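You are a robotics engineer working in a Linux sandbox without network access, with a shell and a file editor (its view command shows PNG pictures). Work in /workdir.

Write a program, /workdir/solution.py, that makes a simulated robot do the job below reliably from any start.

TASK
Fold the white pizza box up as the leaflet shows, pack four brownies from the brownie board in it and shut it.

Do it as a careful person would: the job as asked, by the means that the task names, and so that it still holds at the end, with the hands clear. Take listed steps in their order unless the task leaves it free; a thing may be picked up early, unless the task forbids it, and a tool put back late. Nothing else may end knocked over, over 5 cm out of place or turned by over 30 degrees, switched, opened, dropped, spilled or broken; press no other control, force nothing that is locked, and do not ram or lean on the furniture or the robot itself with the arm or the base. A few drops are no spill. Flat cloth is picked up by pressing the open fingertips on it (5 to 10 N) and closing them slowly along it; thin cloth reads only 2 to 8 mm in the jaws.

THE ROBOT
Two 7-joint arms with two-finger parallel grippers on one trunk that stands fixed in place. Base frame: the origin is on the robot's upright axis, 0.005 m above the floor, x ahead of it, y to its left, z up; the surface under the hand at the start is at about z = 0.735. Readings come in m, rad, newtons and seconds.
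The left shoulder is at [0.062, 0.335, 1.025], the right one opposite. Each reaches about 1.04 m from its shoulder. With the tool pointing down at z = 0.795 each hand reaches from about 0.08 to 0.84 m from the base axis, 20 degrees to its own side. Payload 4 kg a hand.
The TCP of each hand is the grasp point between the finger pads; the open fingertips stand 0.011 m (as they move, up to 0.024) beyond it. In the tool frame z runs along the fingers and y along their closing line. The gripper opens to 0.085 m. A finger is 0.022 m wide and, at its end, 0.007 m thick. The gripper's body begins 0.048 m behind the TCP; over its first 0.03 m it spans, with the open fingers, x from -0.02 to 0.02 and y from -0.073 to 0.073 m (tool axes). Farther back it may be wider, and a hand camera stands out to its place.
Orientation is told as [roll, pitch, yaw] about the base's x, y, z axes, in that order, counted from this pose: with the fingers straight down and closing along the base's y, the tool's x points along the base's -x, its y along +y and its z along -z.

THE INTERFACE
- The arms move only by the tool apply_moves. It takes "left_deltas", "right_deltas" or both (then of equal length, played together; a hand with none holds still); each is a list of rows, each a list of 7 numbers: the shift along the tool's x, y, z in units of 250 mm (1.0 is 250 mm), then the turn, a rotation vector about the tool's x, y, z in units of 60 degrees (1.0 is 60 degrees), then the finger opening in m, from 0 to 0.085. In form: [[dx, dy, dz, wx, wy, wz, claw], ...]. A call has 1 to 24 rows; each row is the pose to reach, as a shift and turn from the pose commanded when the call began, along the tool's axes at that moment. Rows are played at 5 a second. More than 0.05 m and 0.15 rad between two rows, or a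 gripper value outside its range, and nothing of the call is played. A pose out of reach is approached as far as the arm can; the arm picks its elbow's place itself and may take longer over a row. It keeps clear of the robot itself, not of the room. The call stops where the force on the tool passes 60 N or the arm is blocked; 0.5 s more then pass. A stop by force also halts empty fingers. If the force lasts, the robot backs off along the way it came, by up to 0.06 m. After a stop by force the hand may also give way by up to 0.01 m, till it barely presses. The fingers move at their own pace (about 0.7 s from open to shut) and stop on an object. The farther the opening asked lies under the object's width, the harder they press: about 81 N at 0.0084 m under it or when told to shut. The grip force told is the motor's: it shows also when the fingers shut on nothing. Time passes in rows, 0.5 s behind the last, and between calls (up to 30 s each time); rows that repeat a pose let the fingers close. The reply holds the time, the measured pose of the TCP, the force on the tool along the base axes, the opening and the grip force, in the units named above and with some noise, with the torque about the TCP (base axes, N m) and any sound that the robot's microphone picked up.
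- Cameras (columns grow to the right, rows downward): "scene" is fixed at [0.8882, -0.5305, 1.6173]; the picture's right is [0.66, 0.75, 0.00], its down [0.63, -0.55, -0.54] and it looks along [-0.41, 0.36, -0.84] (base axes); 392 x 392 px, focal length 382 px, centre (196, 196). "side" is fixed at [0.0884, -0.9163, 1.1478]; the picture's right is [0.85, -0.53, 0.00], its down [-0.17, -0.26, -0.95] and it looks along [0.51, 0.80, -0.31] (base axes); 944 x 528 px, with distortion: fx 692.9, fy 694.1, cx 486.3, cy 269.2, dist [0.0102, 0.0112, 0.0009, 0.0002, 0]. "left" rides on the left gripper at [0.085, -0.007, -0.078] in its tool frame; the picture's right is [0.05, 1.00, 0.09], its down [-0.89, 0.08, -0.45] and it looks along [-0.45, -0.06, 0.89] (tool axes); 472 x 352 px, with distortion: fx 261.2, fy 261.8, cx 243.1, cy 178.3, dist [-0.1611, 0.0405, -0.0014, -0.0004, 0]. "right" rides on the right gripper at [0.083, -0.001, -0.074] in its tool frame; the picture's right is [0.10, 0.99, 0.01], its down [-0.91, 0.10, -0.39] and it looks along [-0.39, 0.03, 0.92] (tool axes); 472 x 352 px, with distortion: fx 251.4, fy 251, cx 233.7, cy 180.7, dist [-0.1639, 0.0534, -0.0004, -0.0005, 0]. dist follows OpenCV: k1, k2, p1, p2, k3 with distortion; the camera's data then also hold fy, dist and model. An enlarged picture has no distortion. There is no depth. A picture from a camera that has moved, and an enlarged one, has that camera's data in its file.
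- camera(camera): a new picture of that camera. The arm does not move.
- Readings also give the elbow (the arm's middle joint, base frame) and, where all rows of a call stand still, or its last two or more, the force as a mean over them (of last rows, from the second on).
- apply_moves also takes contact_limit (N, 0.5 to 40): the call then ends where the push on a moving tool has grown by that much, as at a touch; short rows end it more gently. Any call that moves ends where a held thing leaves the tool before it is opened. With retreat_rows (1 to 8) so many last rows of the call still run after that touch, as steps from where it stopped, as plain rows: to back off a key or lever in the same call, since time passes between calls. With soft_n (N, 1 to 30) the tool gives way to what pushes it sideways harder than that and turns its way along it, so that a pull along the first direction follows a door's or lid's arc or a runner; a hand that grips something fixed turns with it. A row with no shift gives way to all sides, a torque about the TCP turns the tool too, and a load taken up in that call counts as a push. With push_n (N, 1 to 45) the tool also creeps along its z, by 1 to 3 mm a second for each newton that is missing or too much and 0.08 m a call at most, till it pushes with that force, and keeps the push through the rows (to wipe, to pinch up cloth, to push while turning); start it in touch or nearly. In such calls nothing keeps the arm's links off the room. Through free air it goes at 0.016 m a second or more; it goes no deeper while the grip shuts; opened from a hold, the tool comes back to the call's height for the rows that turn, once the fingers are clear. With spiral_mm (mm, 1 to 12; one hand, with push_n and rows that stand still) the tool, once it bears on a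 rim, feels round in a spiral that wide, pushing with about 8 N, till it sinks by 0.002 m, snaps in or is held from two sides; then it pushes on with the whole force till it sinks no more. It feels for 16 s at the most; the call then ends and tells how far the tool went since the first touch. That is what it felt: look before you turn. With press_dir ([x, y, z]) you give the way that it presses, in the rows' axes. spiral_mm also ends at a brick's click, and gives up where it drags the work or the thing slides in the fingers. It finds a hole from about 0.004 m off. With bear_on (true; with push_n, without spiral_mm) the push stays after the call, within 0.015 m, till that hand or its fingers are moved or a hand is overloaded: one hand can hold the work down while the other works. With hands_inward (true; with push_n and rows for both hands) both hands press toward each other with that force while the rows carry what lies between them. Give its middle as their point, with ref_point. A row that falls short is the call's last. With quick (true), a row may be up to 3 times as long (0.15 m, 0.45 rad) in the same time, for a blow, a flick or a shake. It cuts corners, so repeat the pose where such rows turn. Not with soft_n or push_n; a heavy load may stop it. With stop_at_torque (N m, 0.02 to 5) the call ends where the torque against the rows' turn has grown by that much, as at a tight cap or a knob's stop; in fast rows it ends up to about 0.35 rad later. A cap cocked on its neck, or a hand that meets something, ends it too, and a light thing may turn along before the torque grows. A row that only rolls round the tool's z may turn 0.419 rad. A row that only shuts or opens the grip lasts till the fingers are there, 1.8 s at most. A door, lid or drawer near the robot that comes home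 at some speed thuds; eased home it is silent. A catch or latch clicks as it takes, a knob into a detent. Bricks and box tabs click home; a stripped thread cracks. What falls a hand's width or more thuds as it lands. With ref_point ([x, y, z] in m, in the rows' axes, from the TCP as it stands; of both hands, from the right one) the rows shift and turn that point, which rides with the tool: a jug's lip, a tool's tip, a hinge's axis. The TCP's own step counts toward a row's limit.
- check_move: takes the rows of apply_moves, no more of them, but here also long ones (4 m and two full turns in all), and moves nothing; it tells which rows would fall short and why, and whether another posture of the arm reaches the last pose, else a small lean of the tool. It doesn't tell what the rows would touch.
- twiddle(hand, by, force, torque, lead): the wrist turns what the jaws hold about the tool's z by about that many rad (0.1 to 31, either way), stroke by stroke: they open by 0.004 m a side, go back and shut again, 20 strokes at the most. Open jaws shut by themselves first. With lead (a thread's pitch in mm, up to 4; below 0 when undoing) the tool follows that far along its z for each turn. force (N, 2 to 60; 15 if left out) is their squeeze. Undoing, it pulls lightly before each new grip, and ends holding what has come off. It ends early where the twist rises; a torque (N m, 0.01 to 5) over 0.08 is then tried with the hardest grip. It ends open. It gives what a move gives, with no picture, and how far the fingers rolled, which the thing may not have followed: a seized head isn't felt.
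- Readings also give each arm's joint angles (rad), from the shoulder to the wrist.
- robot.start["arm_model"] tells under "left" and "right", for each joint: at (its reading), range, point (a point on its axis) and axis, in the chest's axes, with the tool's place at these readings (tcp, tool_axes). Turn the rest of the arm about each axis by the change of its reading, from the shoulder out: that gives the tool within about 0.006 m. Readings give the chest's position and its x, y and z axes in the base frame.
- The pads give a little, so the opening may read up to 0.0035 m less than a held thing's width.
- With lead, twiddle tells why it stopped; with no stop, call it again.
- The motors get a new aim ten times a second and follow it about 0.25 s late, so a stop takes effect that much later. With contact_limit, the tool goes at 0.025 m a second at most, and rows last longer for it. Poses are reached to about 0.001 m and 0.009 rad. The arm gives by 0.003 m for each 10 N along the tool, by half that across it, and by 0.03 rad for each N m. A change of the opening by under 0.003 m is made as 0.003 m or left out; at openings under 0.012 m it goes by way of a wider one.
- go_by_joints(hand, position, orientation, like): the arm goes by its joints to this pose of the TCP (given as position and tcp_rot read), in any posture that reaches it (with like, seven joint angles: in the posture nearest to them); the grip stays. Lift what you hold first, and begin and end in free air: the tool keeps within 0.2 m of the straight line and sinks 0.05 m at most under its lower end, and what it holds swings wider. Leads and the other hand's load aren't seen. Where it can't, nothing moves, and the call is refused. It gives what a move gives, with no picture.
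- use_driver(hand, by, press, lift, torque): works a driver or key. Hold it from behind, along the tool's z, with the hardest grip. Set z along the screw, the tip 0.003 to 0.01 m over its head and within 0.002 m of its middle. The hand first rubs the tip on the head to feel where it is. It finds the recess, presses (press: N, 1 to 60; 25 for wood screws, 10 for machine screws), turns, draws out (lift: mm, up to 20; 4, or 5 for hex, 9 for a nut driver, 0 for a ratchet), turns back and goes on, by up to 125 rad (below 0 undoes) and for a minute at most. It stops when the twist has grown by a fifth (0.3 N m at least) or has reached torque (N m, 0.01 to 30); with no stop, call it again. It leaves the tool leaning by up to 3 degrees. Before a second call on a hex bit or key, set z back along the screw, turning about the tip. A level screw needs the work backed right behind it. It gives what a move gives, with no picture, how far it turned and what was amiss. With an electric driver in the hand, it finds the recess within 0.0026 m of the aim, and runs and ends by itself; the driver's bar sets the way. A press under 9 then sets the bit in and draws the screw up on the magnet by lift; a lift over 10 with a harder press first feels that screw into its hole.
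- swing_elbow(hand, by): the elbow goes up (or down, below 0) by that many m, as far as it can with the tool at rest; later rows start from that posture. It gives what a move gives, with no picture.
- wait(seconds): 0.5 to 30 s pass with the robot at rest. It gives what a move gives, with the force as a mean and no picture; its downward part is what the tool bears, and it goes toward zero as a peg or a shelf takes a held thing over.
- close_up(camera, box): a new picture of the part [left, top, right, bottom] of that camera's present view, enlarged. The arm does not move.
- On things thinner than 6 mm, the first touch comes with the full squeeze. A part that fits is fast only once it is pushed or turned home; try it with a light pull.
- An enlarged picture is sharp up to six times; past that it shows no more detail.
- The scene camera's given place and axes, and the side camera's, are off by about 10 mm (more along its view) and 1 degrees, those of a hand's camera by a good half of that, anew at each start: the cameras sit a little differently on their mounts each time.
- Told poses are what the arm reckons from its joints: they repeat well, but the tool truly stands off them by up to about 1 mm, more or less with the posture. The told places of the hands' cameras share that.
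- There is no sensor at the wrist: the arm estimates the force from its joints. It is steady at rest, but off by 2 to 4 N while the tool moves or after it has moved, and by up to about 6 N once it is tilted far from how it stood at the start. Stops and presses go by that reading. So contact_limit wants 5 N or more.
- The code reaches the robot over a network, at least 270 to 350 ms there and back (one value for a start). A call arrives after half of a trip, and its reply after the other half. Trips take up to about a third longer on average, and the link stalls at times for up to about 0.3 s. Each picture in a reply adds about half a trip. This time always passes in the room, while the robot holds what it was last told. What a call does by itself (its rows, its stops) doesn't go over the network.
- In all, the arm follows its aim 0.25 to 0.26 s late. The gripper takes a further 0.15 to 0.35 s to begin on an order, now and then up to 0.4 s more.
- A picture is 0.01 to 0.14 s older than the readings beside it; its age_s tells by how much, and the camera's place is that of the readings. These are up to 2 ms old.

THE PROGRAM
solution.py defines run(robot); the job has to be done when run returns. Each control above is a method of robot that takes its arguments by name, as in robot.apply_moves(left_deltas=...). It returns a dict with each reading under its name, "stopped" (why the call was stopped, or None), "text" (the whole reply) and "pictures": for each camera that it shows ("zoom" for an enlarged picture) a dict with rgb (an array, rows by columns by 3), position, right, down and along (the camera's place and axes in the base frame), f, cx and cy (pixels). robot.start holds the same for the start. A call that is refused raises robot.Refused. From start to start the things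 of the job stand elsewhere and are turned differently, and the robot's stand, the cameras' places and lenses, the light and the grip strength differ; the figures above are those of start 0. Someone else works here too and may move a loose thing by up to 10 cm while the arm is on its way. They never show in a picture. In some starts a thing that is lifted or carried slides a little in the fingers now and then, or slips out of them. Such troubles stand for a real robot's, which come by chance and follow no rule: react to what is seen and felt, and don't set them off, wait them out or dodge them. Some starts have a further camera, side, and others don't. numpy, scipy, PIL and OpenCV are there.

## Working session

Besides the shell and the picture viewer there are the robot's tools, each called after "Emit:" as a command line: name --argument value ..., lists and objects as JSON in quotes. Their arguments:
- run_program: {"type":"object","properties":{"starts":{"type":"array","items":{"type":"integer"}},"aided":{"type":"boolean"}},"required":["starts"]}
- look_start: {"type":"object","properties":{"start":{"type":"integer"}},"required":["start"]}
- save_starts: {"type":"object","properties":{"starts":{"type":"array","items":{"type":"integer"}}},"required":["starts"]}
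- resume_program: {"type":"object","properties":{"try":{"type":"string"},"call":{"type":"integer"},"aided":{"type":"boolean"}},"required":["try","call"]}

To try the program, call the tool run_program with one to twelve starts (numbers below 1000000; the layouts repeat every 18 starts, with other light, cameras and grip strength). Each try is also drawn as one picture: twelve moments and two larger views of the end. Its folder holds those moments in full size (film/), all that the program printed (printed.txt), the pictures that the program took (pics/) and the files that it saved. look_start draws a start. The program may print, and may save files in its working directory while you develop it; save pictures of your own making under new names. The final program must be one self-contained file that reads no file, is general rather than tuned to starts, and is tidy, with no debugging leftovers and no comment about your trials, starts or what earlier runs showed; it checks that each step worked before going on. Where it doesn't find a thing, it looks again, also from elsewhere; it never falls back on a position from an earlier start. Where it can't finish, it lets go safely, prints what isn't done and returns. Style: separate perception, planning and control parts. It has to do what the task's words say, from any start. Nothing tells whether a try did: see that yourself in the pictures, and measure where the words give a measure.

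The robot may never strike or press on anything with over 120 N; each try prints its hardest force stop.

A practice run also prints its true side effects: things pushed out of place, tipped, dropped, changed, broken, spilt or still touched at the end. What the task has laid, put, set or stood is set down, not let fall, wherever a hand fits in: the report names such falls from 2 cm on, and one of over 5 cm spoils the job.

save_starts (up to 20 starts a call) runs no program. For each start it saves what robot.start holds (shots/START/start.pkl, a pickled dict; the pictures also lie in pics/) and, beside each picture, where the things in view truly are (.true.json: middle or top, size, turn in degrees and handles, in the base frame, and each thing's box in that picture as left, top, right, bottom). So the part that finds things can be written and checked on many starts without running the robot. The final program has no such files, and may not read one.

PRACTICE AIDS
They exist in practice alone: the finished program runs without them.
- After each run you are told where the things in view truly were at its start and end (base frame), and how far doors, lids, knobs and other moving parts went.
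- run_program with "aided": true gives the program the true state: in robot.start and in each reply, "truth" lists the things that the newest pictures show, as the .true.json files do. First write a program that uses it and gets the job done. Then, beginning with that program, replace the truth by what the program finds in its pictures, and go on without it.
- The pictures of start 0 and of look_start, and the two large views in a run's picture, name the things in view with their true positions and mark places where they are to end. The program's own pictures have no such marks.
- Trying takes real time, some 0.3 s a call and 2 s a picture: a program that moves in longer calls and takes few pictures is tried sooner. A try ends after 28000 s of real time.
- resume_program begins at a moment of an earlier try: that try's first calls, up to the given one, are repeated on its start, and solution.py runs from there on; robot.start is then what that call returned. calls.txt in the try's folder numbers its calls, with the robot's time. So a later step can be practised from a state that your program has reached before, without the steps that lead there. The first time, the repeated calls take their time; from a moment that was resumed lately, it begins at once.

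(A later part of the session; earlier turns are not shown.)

View /workdir/pics/scenes.png

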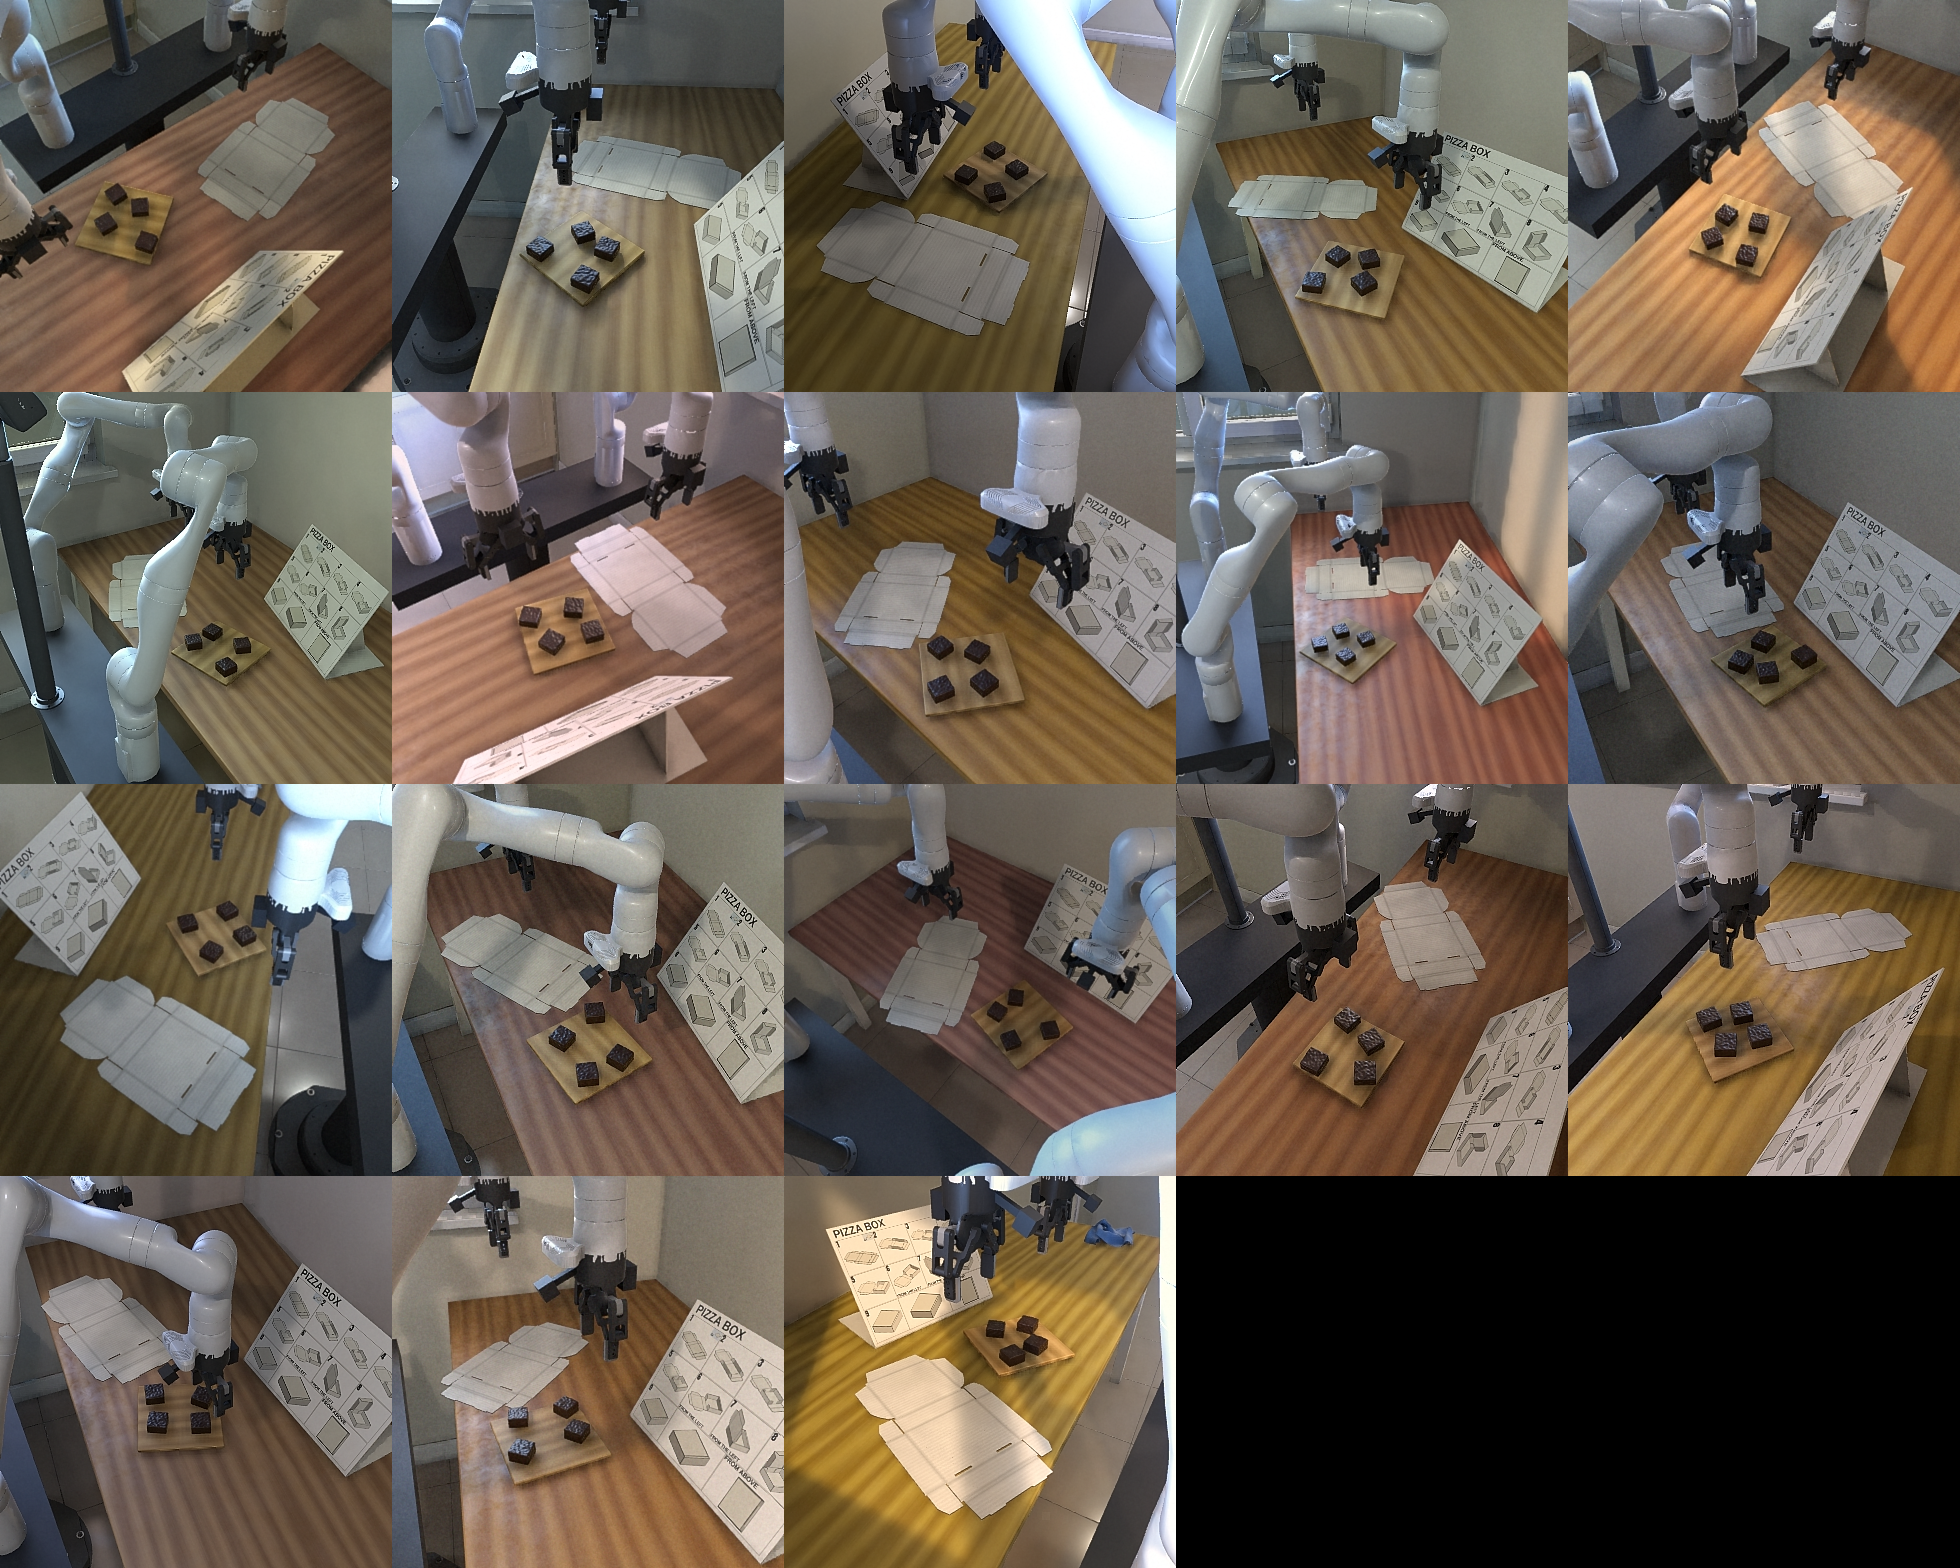

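```bash
cd /workdir; python3 -c "import mujoco; print(mujoco.__version__)"; python3 -c "
import pkgutil; import site; print([m.name for m in pkgutil.iter_modules(site.getsitepackages())])"; which gcc g++ cc ffmpeg
python3 - <<'E'
import json
for s in [2,3,8,14,16]:
  for n in ['scene','left','right','side']:
    for t in json.load(open(f'shots/{s}/pics/000_{n}.true.json'))['things']:
      if 'leaflet' in t['name'] or (s==2 and n=='scene' and 'board' in t['name']): print(s,n,t)
E
cat > solution.py <<'E'
def run(robot):
    r=robot.close_up(camera="scene", box=[30,20,230,190])
    r=robot.apply_moves(left_deltas=[[0,0.16*i,0,0,0,0,0.085] for i in range(1,2)],right_deltas=[[0,-0.16*i,0,0,0,0,0.085] for i in range(1,2)])
    print(r['text'])
    print(r.keys(), r['pictures'].keys())
    r=robot.apply_moves(left_deltas=[[0.08*i,0.16*i,-0.05*i,0,0,0,0.085] for i in range(1,7)])
    r=robot.close_up(camera="scene", box=[30,20,230,190])
    r=robot.close_up(camera="scene", box=[40,50,120,130])
    r=robot.close_up(camera="scene", box=[110,40,200,130])
    r=robot.close_up(camera="scene", box=[60,100,140,180])
    r=robot.close_up(camera="scene", box=[130,80,210,160])
    r=robot.camera(camera="side")
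    print(r['text'])
E
```

```text
3.10.0
['OpenGL', 'PIL', 'absl', 'etils', 'fsspec', 'glfw', 'importlib_resources', 'mujoco', 'numpy', 'scipy', 'typing_extensions', 'zipp']
2 scene {'name': 'brownie board', 'centre': [0.472, -0.126, 0.741], 'size': [0.205, 0.205, 0.013], 'yaw': 67.0, 'tilt': 0, 'foot_top_z': [0.734, 0.747], 'box': [159, 148, 264, 213]}
2 scene {'name': 'box leaflet', 'centre': [0.759, -0.16, 0.867], 'size': [0.42, 0.193, 0.265], 'yaw': -87.0, 'tilt': 0, 'foot_top_z': [0.734, 1.0], 'box': [46, 52, 174, 201]}
2 left {'name': 'box leaflet', 'centre': [0.759, -0.16, 0.867], 'size': [0.42, 0.193, 0.265], 'yaw': -87.0, 'tilt': 0, 'foot_top_z': [0.734, 1.0], 'box': [-11, 211, 166, 372]}
2 right {'name': 'box leaflet', 'centre': [0.759, -0.16, 0.867], 'size': [0.42, 0.193, 0.265], 'yaw': -87.0, 'tilt': 0, 'foot_top_z': [0.734, 1.0], 'box': [67, 205, 442, 383]}
2 side {'name': 'box leaflet', 'centre': [0.759, -0.16, 0.867], 'size': [0.42, 0.193, 0.265], 'yaw': -87.0, 'tilt': 0, 'foot_top_z': [0.734, 1.0], 'box': [572, 144, 972, 529]}
3 scene {'name': 'box leaflet', 'centre': [0.815, -0.352, 0.868], 'size': [0.42, 0.193, 0.265], 'yaw': -77.0, 'tilt': 0, 'foot_top_z': [0.735, 1.0], 'box': [226, 131, 392, 313]}
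3 left {'name': 'box leaflet', 'centre': [0.815, -0.352, 0.868], 'size': [0.42, 0.193, 0.265], 'yaw': -77.0, 'tilt': 0, 'foot_top_z': [0.735, 1.0], 'box': [-10, 219, 89, 366]}
3 right {'name': 'box leaflet', 'centre': [0.815, -0.352, 0.868], 'size': [0.42, 0.193, 0.265], 'yaw': -77.0, 'tilt': 0, 'foot_top_z': [0.735, 1.0], 'box': [68, 209, 407, 372]}
3 side {'name': 'box leaflet', 'centre': [0.815, -0.352, 0.868], 'size': [0.42, 0.193, 0.265], 'yaw': -77.0, 'tilt': 0, 'foot_top_z': [0.735, 1.0], 'box': [542, 216, 718, 392]}
8 scene {'name': 'box leaflet', 'centre': [0.8, -0.28, 0.872], 'size': [0.42, 0.193, 0.265], 'yaw': -82.0, 'tilt': 0, 'foot_top_z': [0.739, 1.005], 'box': [237, 148, 367, 314]}
8 left {'name': 'box leaflet', 'centre': [0.8, -0.28, 0.872], 'size': [0.42, 0.193, 0.265], 'yaw': -82.0, 'tilt': 0, 'foot_top_z': [0.739, 1.005], 'box': [-22, 227, 103, 355]}
8 right {'name': 'box leaflet', 'centre': [0.8, -0.28, 0.872], 'size': [0.42, 0.193, 0.265], 'yaw': -82.0, 'tilt': 0, 'foot_top_z': [0.739, 1.005], 'box': [84, 232, 379, 380]}
8 side {'name': 'box leaflet', 'centre': [0.8, -0.28, 0.872], 'size': [0.42, 0.193, 0.265], 'yaw': -82.0, 'tilt': 0, 'foot_top_z': [0.739, 1.005], 'box': [549, 204, 814, 437]}
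14 scene {'name': 'box leaflet', 'centre': [0.751, -0.288, 0.88], 'size': [0.42, 0.193, 0.265], 'yaw': -101.0, 'tilt': 0, 'foot_top_z': [0.747, 1.013], 'box': [179, 183, 377, 392]}
14 left {'name': 'box leaflet', 'centre': [0.751, -0.288, 0.88], 'size': [0.42, 0.193, 0.265], 'yaw': -101.0, 'tilt': 0, 'foot_top_z': [0.747, 1.013], 'box': [-32, 244, 36, 358]}
14 right {'name': 'box leaflet', 'centre': [0.751, -0.288, 0.88], 'size': [0.42, 0.193, 0.265], 'yaw': -101.0, 'tilt': 0, 'foot_top_z': [0.747, 1.013], 'box': [-17, 205, 324, 381]}
14 side {'name': 'box leaflet', 'centre': [0.751, -0.288, 0.88], 'size': [0.42, 0.193, 0.265], 'yaw': -101.0, 'tilt': 0, 'foot_top_z': [0.747, 1.013], 'box': [633, 151, 1000, 541]}
16 scene {'name': 'box leaflet', 'centre': [0.746, -0.369, 0.879], 'size': [0.42, 0.193, 0.265], 'yaw': -88.0, 'tilt': 0, 'foot_top_z': [0.747, 1.012], 'box': [238, 124, 392, 389]}
16 left {'name': 'box leaflet', 'centre': [0.746, -0.369, 0.879], 'size': [0.42, 0.193, 0.265], 'yaw': -88.0, 'tilt': 0, 'foot_top_z': [0.747, 1.012], 'box': [-10, 237, 107, 363]}
16 right {'name': 'box leaflet', 'centre': [0.746, -0.369, 0.879], 'size': [0.42, 0.193, 0.265], 'yaw': -88.0, 'tilt': 0, 'foot_top_z': [0.747, 1.012], 'box': [36, 191, 371, 365]}
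16 side {'name': 'box leaflet', 'centre': [0.746, -0.369, 0.879], 'size': [0.42, 0.193, 0.265], 'yaw': -88.0, 'tilt': 0, 'foot_top_z': [0.747, 1.012], 'box': [517, 226, 713, 402]}which: no gcc in (/usr/local/sbin:/usr/local/bin:/usr/sbin:/usr/bin:/sbin:/bin)
which: no g++ in (/usr/local/sbin:/usr/local/bin:/usr/sbin:/usr/bin:/sbin:/bin)
which: no cc in (/usr/local/sbin:/usr/local/bin:/usr/sbin:/usr/bin:/sbin:/bin)
which: no ffmpeg in (/usr/local/sbin:/usr/local/bin:/usr/sbin:/usr/bin:/sbin:/bin)
```

Emit:
run_program --starts '[17]' --aided true

```text
start 17: the program ran to its end; ended at 10 s after 9 calls; force stops 0; side effects: none; picture: runs/002_start17/film.png
truly, at the start (base frame, m): white pizza box middle [0.454, 0.155, 0.74], turned -111.0 degrees; brownie middle [0.522, -0.261, 0.765], turned -175.0 degrees; white pizza box inside top [0.455, 0.154, 0.742], turned -111.0 degrees; brownie middle [0.463, -0.186, 0.765], turned -7.0 degrees; brownie middle [0.489, -0.113, 0.765], turned 64.0 degrees; brownie middle [0.583, -0.196, 0.765], turned 113.0 degrees; brownie board middle [0.517, -0.193, 0.745], turned 57.0 degrees; white pizza box front wall middle [0.362, 0.19, 0.74], turned to -0.0 degrees (shut 90.0, open 0.0); white pizza box wall top middle [0.339, 0.199, 0.74], turned to -0.0 degrees (shut 90.0, open 0.0); white pizza box left side middle [0.492, 0.256, 0.74], turned to 0.0 degrees (shut 90.0, open 0.0); white pizza box right side middle [0.415, 0.054, 0.74], turned to 0.0 degrees (shut 90.0, open 0.0); white pizza box inner wall middle [0.316, 0.208, 0.74], turned to 0.0 degrees (shut 90.0, open 0.0); white pizza box back wall middle [0.545, 0.12, 0.74], turned to -0.0 degrees (shut 90.0, open 0.0); white pizza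 box left front ear middle [0.399, 0.292, 0.74], turned to -0.0 degrees (shut 90.0, open 0.0); white pizza box right front ear middle [0.321, 0.09, 0.74], turned to -0.0 degrees (shut 90.0, open 0.0); white pizza box right back ear middle [0.506, 0.019, 0.74], turned to 0.0 degrees (shut 90.0, open 0.0)
truly, at the end (base frame, m): white pizza box middle [0.454, 0.155, 0.74], turned -111.0 degrees; brownie middle [0.522, -0.261, 0.765], turned -175.0 degrees; white pizza box inside top [0.455, 0.154, 0.742], turned -111.0 degrees; brownie middle [0.463, -0.186, 0.765], turned -7.0 degrees; brownie middle [0.489, -0.113, 0.765], turned 64.0 degrees; brownie middle [0.583, -0.196, 0.765], turned 113.0 degrees; brownie board middle [0.517, -0.193, 0.745], turned 57.0 degrees; white pizza box right lid wing middle [0.6, -0.006, 0.74], turned to 0.0 degrees (shut 90.0, open 0.0); white pizza box right back ear middle [0.506, 0.019, 0.74], turned to 0.0 degrees (shut 90.0, open 0.0); box leaflet middle [0.848, -0.208, 0.871], turned -105.0 degrees; white pizza box right side middle [0.415, 0.054, 0.74], turned to 0.0 degrees (shut 90.0, open 0.0)
truly, parts that move: white pizza box front wall turns from 90 (shut) to 0 (open) degrees: -0 at the start, -0 to -0 on the way, -0 at the end; white pizza box wall top turns from 90 (shut) to 0 (open) degrees: -0 at the start, -0 to -0 on the way, -0 at the end; white pizza box left side turns from 90 (shut) to 0 (open) degrees: 0 at the start, 0 to 0 on the way, 0 at the end; white pizza box right side turns from 90 (shut) to 0 (open) degrees: 0 at the start, 0 to 0 on the way, 0 at the end; white pizza box inner wall turns from 90 (shut) to 0 (open) degrees: 0 at the start, 0 to 0 on the way, 0 at the end; white pizza box back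 wall turns from 90 (shut) to 0 (open) degrees: -0 at the start, -0 to -0 on the way, -0 at the end; white pizza box left front ear turns from 90 (shut) to 0 (open) degrees: -0 at the start, -0 to -0 on the way, -0 at the end; white pizza box right front ear turns from 90 (shut) to 0 (open) degrees: -0 at the start, -0 to -0 on the way, -0 at the end
time: 1.5
left_position: [0.4293, 0.2053, 1.0807]
left_tcp_rot: [-0.004, 0.0, 0.002]
left_ft_force: [0.9, 0.1, -0.8]
left_wrist_torque: [0.08, -0.08, 0.14]
left_width: 0.0853
left_grip_force: 0.0
left_joint angles: [-0.133, 0.234, -0.581, 1.52, 0.127, 1.424, 2.686]
left_elbow: [0.1519, 0.349, 1.4349]
right_position: [0.4813, -0.2925, 0.9998]
right_tcp_rot: [0.003, -0.002, 0.0]
right_ft_force: [-0.4, 0.0, 0.2]
right_wrist_torque: [-0.08, -0.03, 0.15]
right_width: 0.0853
right_grip_force: 0.0
right_joint angles: [-0.686, 0.642, -1.3, 1.607, 0.627, 1.377, 2.454]
right_elbow: [0.2451, -0.4942, 1.365]
left joints allow a turn about the tool's z of: [0.349, -5.934]
right joints allow a turn about the tool's z of: [6.109, -1.047]
chest position: [0.0001, -0.0, 1.0248]
chest axes: [[1.0, 0.0, 0.0], [0.0, 1.0, 0.0], [0.0, 0.0, 1.0]]
dict_keys(['stopped', 'text', 'time', 'left_position', 'left_tcp_rot', 'left_ft_force', 'left_wrist_torque', 'left_width', 'left_grip_force', 'left_joint angles', 'left_elbow', 'right_position', 'right_tcp_rot', 'right_ft_force', 'right_wrist_torque', 'right_width', 'right_grip_force', 'right_joint angles', 'right_elbow', "left joints allow a turn about the tool's z of", "right joints allow a turn about the tool's z of", 'chest position', 'chest axes', 'truth', 'pictures']) dict_keys([])
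taken
```

```bash
cd /workdir; ls -R runs | head -60; cat runs/*/calls.txt
```

```text
runs:
002_start17

runs/002_start17:
calls.txt
film
film.png
pics
printed.txt
solution.py

runs/002_start17/film:
00_0s.png
01_0s.png
02_0s.png
03_6s.png
04_6s.png
05_6s.png
06_6s.png
07_6s.png
08_6s.png
09_10s.png
10_10s.png
11_10s.png

runs/002_start17/pics:
000_left.json
000_left.png
000_right.json
000_right.png
000_scene.json
000_scene.png
000_side.json
000_side.png
001_zoom.json
001_zoom.png
005_zoom.json
005_zoom.png
006_zoom.json
006_zoom.png
007_zoom.json
007_zoom.png
008_zoom.json
008_zoom.png
009_zoom.json
009_zoom.png
010_side.json
010_side.png
1 0.2 s close_up
2 1.5 s apply_moves
3 6.4 s apply_moves
4 6.8 s close_up
5 7.3 s close_up
6 7.8 s close_up
7 8.4 s close_up
8 8.9 s close_up
9 9.4 s camera
```

View /workdir/runs/002_start17/film.png

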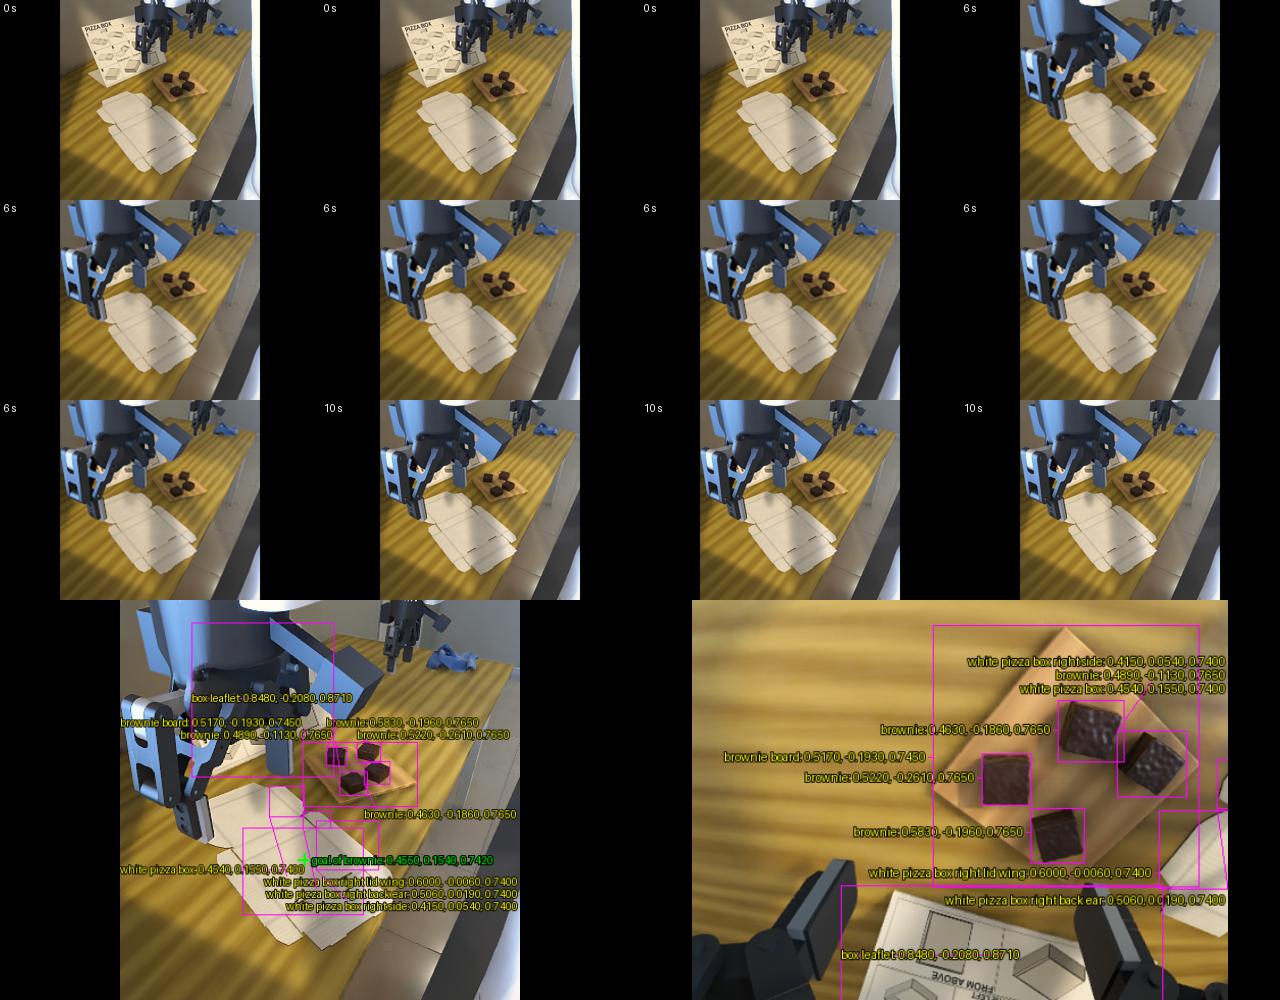

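```bash
cd /workdir; mkdir -p dev; cat > dev/lib0.py <<'E'
import numpy as np, pickle, json
from scipy.spatial.transform import Rotation as Rot, Slerp
R0=np.diag([-1.,1,-1])
def Rz(a): return Rot.from_euler('z',a,degrees=True).as_matrix()
def Ry(a): return Rot.from_euler('y',a,degrees=True).as_matrix()
def Rx(a): return Rot.from_euler('x',a,degrees=True).as_matrix()
class Arms:
    def __init__(s,robot):
        s.robot=robot; s.last=robot.start
        s.cmd={h:s.meas(h) for h in('left','right')}
        s.grip={h:min(0.085,max(0,s.last[h+'_width'])) for h in('left','right')}
    def meas(s,h):
        return np.array(s.last[h+'_position']), Rot.from_euler('xyz',s.last[h+'_tcp_rot']).as_matrix()@R0
    def rows(s,h,poses):
        p0,r0=s.cmd[h]
        return [list(r0.T@(p-p0)/0.25)+list(Rot.from_matrix(r0.T@r).as_rotvec()/np.radians(60))+[float(g)] for p,r,g in poses]
    def line(s,h,p,r=None,g=None,step=0.04,turn=0.13,n=None):
        p0,r0=s.cmd[h]; p=np.array(p,float)
        r=r0 if r is None else r; g=s.grip[h] if g is None else g
        w=Rot.from_matrix(r0.T@r).as_rotvec()
        n=n or max(1,int(np.ceil(max(np.linalg.norm(p-p0)/step,np.linalg.norm(w)/turn))))
        return [(p0+(p-p0)*i/n,r0@Rot.from_rotvec(w*i/n).as_matrix(),g) for i in range(1,n+1)]
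    def play(s,paths,**kw):
        n=max(len(v) for v in paths.values())
        paths={h:v+[v[-1]]*(n-len(v)) for h,v in paths.items()}
        for i in range(0,n,20):
            s.last=s.robot.apply_moves(**{h+'_deltas':s.rows(h,v[i:i+20]) for h,v in paths.items()},**kw)
            for h,v in paths.items():
                e=v[i:i+20][-1]; s.cmd[h]=e[:2]; s.grip[h]=e[2]
            if s.last['stopped']:
                print('STOP',s.last['stopped'])
                for h in paths: s.cmd[h]=s.meas(h)
                break
        return s.last
    def go(s,h,p,r=None,g=None,step=0.04,**kw):
        return s.play({h:s.line(h,p,r,g,step)},**kw)
    def show(s,h,tag=''):
        l=s.last
        print(tag,h,'t',l['time'],'cmd',np.round(s.cmd[h][0],4),'pos',l[h+'_position'],l[h+'_tcp_rot'],'F',l[h+'_ft_force'],'w',l[h+'_width'],'q',l[h+'_joint angles'])
E
cat dev/lib0.py > solution.py; cat >> solution.py <<'E'
def run(robot):
    a=Arms(robot)
    a.go('right',[0.60,-0.17,1.0],Rz(-15)@Ry(-35)@R0); a.show('right')
    r=robot.camera(camera='right')
    for b in ([100,30,250,140],[230,30,380,140],[100,110,250,220],[230,110,380,220],[100,180,250,290],[230,180,380,290]):
        robot.close_up(camera='right',box=b)
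    a.go('left',[0.50,0.14,1.0],Rz(69)@Ry(25)@R0); a.show('left')
    r=robot.camera(camera='left')
    print(r['truth'])
    for b in ([40,50,240,200],[220,50,420,200],[40,170,240,320],[220,170,420,320]):
        r=robot.close_up(camera='left',box=b)
    print(r['text'],{k:v for k,v in r['pictures']['zoom'].items() if k!='rgb'},r['pictures']['zoom']['rgb'].shape)
E
```

```text
(no output)
```

Emit:
run_program --starts '[17]' --aided true

```text
start 17: the program ran to its end; ended at 11 s after 14 calls; force stops 0; side effects: none; picture: runs/003_start17/film.png
truly, at the start (base frame, m): white pizza box middle [0.454, 0.155, 0.74], turned -111.0 degrees; brownie middle [0.522, -0.261, 0.765], turned -175.0 degrees; white pizza box inside top [0.455, 0.154, 0.742], turned -111.0 degrees; brownie middle [0.463, -0.186, 0.765], turned -7.0 degrees; brownie middle [0.489, -0.113, 0.765], turned 64.0 degrees; brownie middle [0.583, -0.196, 0.765], turned 113.0 degrees; brownie board middle [0.517, -0.193, 0.745], turned 57.0 degrees; white pizza box front wall middle [0.362, 0.19, 0.74], turned to -0.0 degrees (shut 90.0, open 0.0); white pizza box wall top middle [0.339, 0.199, 0.74], turned to -0.0 degrees (shut 90.0, open 0.0); white pizza box left side middle [0.492, 0.256, 0.74], turned to 0.0 degrees (shut 90.0, open 0.0); white pizza box right side middle [0.415, 0.054, 0.74], turned to 0.0 degrees (shut 90.0, open 0.0); white pizza box inner wall middle [0.316, 0.208, 0.74], turned to 0.0 degrees (shut 90.0, open 0.0); white pizza box back wall middle [0.545, 0.12, 0.74], turned to -0.0 degrees (shut 90.0, open 0.0); white pizza box left front ear middle [0.399, 0.292, 0.74], turned to -0.0 degrees (shut 90.0, open 0.0); white pizza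 box right front ear middle [0.321, 0.09, 0.74], turned to -0.0 degrees (shut 90.0, open 0.0); white pizza box right back ear middle [0.506, 0.019, 0.74], turned to 0.0 degrees (shut 90.0, open 0.0)
truly, at the end (base frame, m): white pizza box middle [0.454, 0.155, 0.74], turned -111.0 degrees; brownie middle [0.522, -0.261, 0.765], turned -175.0 degrees; white pizza box inside top [0.455, 0.154, 0.742], turned -111.0 degrees; brownie middle [0.463, -0.186, 0.765], turned -7.0 degrees; brownie middle [0.489, -0.113, 0.765], turned 64.0 degrees; brownie middle [0.583, -0.196, 0.765], turned 113.0 degrees; white pizza box back wall middle [0.545, 0.12, 0.74], turned to -0.0 degrees (shut 90.0, open 0.0); brownie board middle [0.517, -0.193, 0.745], turned 57.0 degrees; white pizza box left back ear middle [0.583, 0.221, 0.74], turned to 0.0 degrees (shut 90.0, open 0.0); white pizza box left side middle [0.492, 0.256, 0.74], turned to 0.0 degrees (shut 90.0, open 0.0); white pizza box right back ear middle [0.506, 0.019, 0.74], turned to 0.0 degrees (shut 90.0, open 0.0); white pizza box right side middle [0.415, 0.054, 0.74], turned to 0.0 degrees (shut 90.0, open 0.0); white pizza box lid middle [0.632, 0.087, 0.74], turned to 0.0 degrees (shut 90.0, open 0.0); white pizza box front wall middle [0.362, 0.19, 0.74], turned to -0.0 degrees (shut 90.0, open 0.0); box leaflet middle [0.848, -0.208, 0.871], turned -105.0 degrees; white pizza box right lid wing middle [0.6, -0.006, 0.74], turned to 0.0 degrees (shut 90.0, open 0.0)
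truly, parts that move: white pizza box front wall turns from 90 (shut) to 0 (open) degrees: -0 at the start, -0 to -0 on the way, -0 at the end; white pizza box wall top turns from 90 (shut) to 0 (open) degrees: -0 at the start, -0 to -0 on the way, -0 at the end; white pizza box left side turns from 90 (shut) to 0 (open) degrees: 0 at the start, 0 to 0 on the way, 0 at the end; white pizza box right side turns from 90 (shut) to 0 (open) degrees: 0 at the start, 0 to 0 on the way, 0 at the end; white pizza box inner wall turns from 90 (shut) to 0 (open) degrees: 0 at the start, 0 to 0 on the way, 0 at the end; white pizza box back wall turns from 90 (shut) to 0 (open) degrees: -0 at the start, -0 to -0 on the way, -0 at the end; white pizza box left front ear turns from 90 (shut) to 0 (open) degrees: -0 at the start, -0 to -0 on the way, -0 at the end; white pizza box right front ear turns from 90 (shut) to 0 (open) degrees: -0 at the start, -0 to -0 on the way, -0 at the end
, 'foot_top_z': [0.751, 0.779]}, {'name': 'brownie', 'centre': [0.489, -0.113, 0.765], 'size': [0.048, 0.048, 0.028], 'yaw': 64.0, 'tilt': 0, 'foot_top_z': [0.751, 0.779]}, {'name': 'brownie', 'centre': [0.583, -0.196, 0.765], 'size': [0.048, 0.048, 0.028], 'yaw': 113.0, 'tilt': 0, 'foot_top_z': [0.751, 0.779]}, {'name': 'white pizza box back wall', 'centre': [0.545, 0.12, 0.74], 'moves': 'turns', 'axis': [-0.36, -0.93, 0.0], 'pivot': [0.525, 0.128, 0.74], 'now': -0.0, 'shut_open': [90.0, 0.0]}, {'name': 'brownie board', 'centre': [0.517, -0.193, 0.745], 'size': [0.214, 0.214, 0.013], 'yaw': 57.0, 'tilt': 0, 'foot_top_z': [0.739, 0.751]}, {'name': 'white pizza box left back ear', 'centre': [0.583, 0.221, 0.74], 'handles': [[0.597, 0.206, 0.74]], 'moves': 'turns', 'axis': [-0.36, -0.93, 0.0], 'pivot':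 [0.561, 0.23, 0.74], 'now': 0.0, 'shut_open': [90.0, 0.0]}, {'name': 'white pizza box left side', 'centre': [0.492, 0.256, 0.74], 'moves': 'turns', 'axis': [0.93, -0.36, 0.0], 'pivot': [0.485, 0.236, 0.74], 'now': 0.0, 'shut_open': [90.0, 0.0]}, {'name': 'white pizza box right back ear', 'centre': [0.506, 0.019, 0.74], 'handles': [[0.524, 0.017, 0.74]], 'moves': 'turns', 'axis': [-0.36, -0.93, 0.0], 'pivot': [0.483, 0.027, 0.74], 'now': 0.0, 'shut_open': [90.0, 0.0]}, {'name': 'white pizza box right side', 'centre': [0.415, 0.054, 0.74], 'moves': 'turns', 'axis': [-0.93, 0.36, 0.0], 'pivot': [0.423, 0.074, 0.74], 'now': 0.0, 'shut_open': [90.0, 0.0]}, {'name': 'white pizza box lid', 'centre': [0.632, 0.087, 0.74], 'moves': 'turns', 'axis': [-0.36, -0.93, 0.0], 'pivot': [0.565, 0.112, 0.74], 'now': 0.0, 'shut_open': [90.0, 0.0]}, {'name': 'white pizza box front wall', 'centre': [0.362, 0.19, 0.74], 'moves': 'turns', 'axis': [0.36, 0.93, 0.0], 'pivot': [0.382, 0.182, 0.74], 'now': -0.0, 'shut_open': [90.0, 0.0]}, {'name': 'box leaflet', 'centre': [0.848, -0.208, 0.871], 'size': [0.42, 0.193, 0.265], 'yaw': -105.0, 'tilt': 0, 'foot_top_z': [0.739, 1.004]}, {'name': 'white pizza box right lid wing', 'centre': [0.6, -0.006, 0.74], 'handles': [[0.605, -0.02, 0.74]], 'moves': 'turns', 'axis': [-0.93, 0.36, 0.0], 'pivot': [0.603, 0.01, 0.74], 'now': 0.0, 'shut_open': [90.0, 0.0]}]
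2.07 times; it has an f, cx and cy of its own {'position': array([0.4884, 0.1026, 1.1031]), 'right': array([-0.9031,  0.4293, -0.0048]), 'down': array([ 0.4288,  0.9011, -0.065 ]), 'along': array([-0.0236, -0.0608, -0.9979]), 'f': 619.5, 'cx': 29.2, 'cy': 14.3, 'age_s': 0.075} (351, 472, 3)
```

```bash
cd /workdir; ls runs/003*/pics | grep png; cat > dev/mont.py <<'E'
import sys,glob,numpy as np
from PIL import Image,ImageDraw
def mont(files,out,cols=3,rot=0,w=None):
    ims=[Image.open(f).convert('RGB').rotate(rot) for f in files]
    if w: ims=[i.resize((w,int(i.height*w/i.width)),Image.LANCZOS) for i in ims]
    W=max(i.width for i in ims);H=max(i.height for i in ims)
    M=Image.new('RGB',(W*min(cols,len(ims)),H*((len(ims)+cols-1)//cols)))
    for k,i in enumerate(ims):
        ImageDraw.Draw(i).text((3,3),files[k].split('/')[-1][:-4],fill=(0,255,0))
        M.paste(i,(k%cols*W,k//cols*H))
    M.save(out)
if __name__=='__main__':
    mont(sys.argv[4:],'pics/m.png',int(sys.argv[1]),int(sys.argv[2]),int(sys.argv[3]) or None)
E
P=runs/003_start17/pics; python3 dev/mont.py 2 180 700 $(ls -r $P/00[2-8]*.png)
```

```text
000_left.png
000_right.png
000_scene.png
000_side.png
002_right.png
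003_zoom.png
004_zoom.png
005_zoom.png
006_zoom.png
007_zoom.png
008_zoom.png
011_left.png
012_zoom.png
013_zoom.png
014_zoom.png
016_zoom.png
```

View /workdir/pics/m.png

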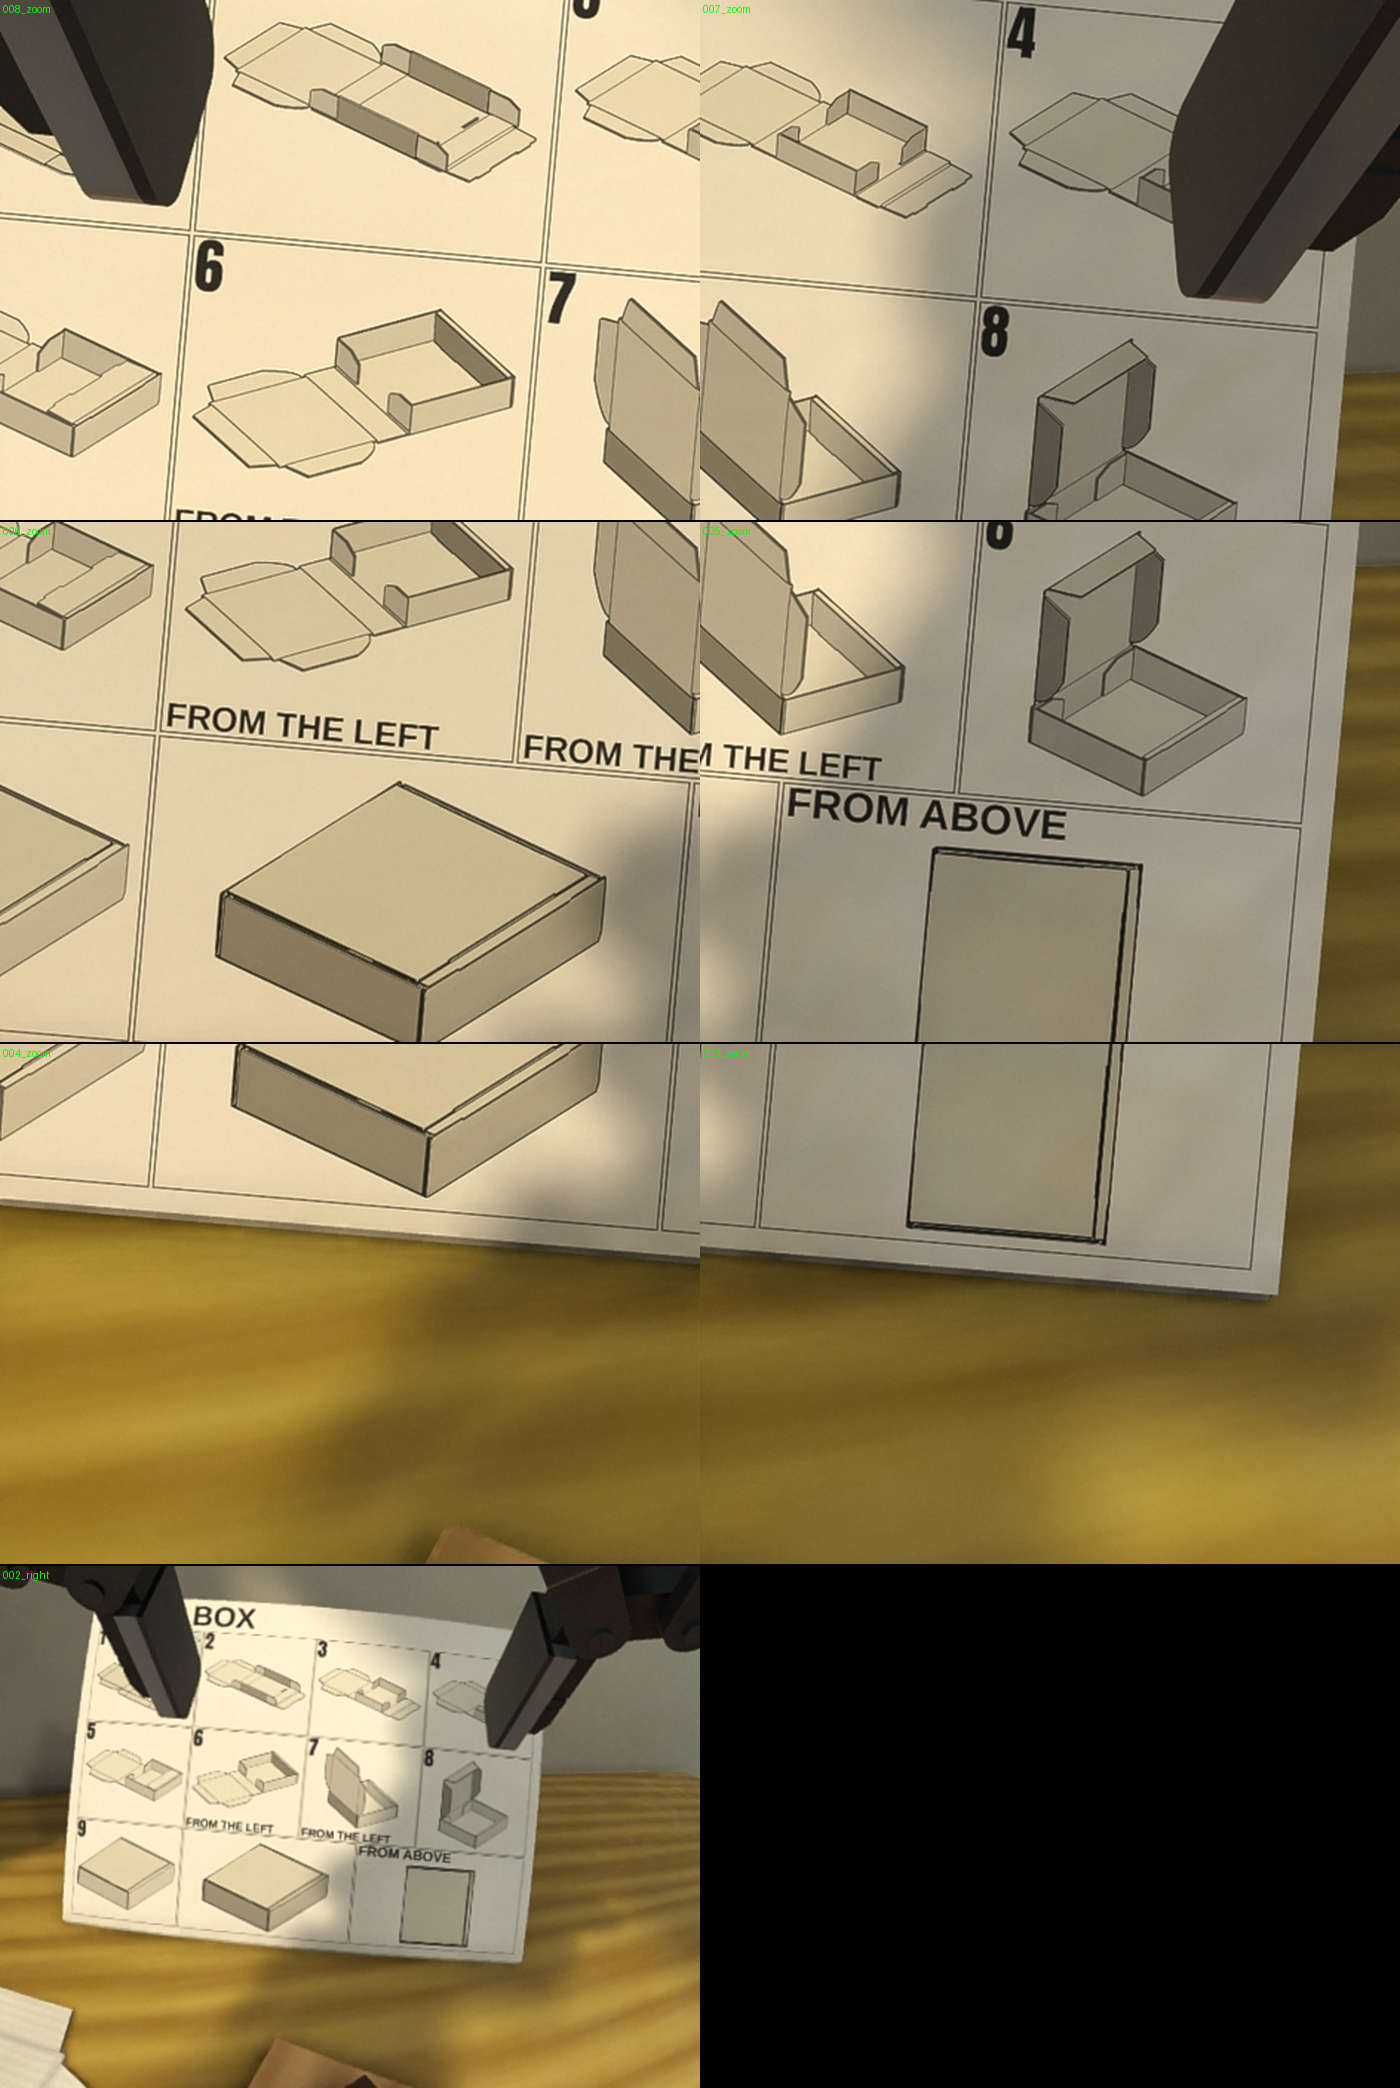

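```bash
cd /workdir; P=runs/003_start17/pics; python3 dev/mont.py 2 0 800 $P/01[2-6]*.png $P/011_left.png; cat runs/003*/printed.txt | cut -c1-400
```

```text
 right t 1.9 cmd [ 0.6  -0.17  1.  ] pos [0.5997, -0.1695, 0.9996] [-0.004, -0.609, -0.265] F [0.0, 1.2, 0.1] w 0.0853 q [-0.094, 0.538, -0.908, 1.717, 1.155, 1.009, 1.574]
 left t 8.6 cmd [0.5  0.14 1.  ] pos [0.5, 0.1399, 1.0004] [0.005, 0.437, 1.203] F [0.2, -0.2, 0.4] w 0.0853 q [-0.105, 0.531, -0.391, 1.435, -0.248, 1.279, 1.777]
[{'name': 'white pizza box', 'centre': [0.454, 0.155, 0.74], 'size': [0.173, 0.153, 0.003], 'yaw': -111.0, 'tilt': 0, 'foot_top_z': [0.739, 0.742]}, {'name': 'brownie', 'centre': [0.522, -0.261, 0.765], 'size': [0.048, 0.048, 0.028], 'yaw': -175.0, 'tilt': 0, 'foot_top_z': [0.751, 0.779]}, {'name': 'white pizza box inside', 'top': [0.455, 0.154, 0.742], 'size': [0.146, 0.116], 'yaw': -111.0}, {'na
2.07 times; it has an f, cx and cy of its own {'position': array([0.4884, 0.1026, 1.1031]), 'right': array([-0.9031,  0.4293, -0.0048]), 'down': array([ 0.4288,  0.9011, -0.065 ]), 'along': array([-0.0236, -0.0608, -0.9979]), 'f': 619.5, 'cx': 29.2, 'cy': 14.3, 'age_s': 0.075} (351, 472, 3)
```

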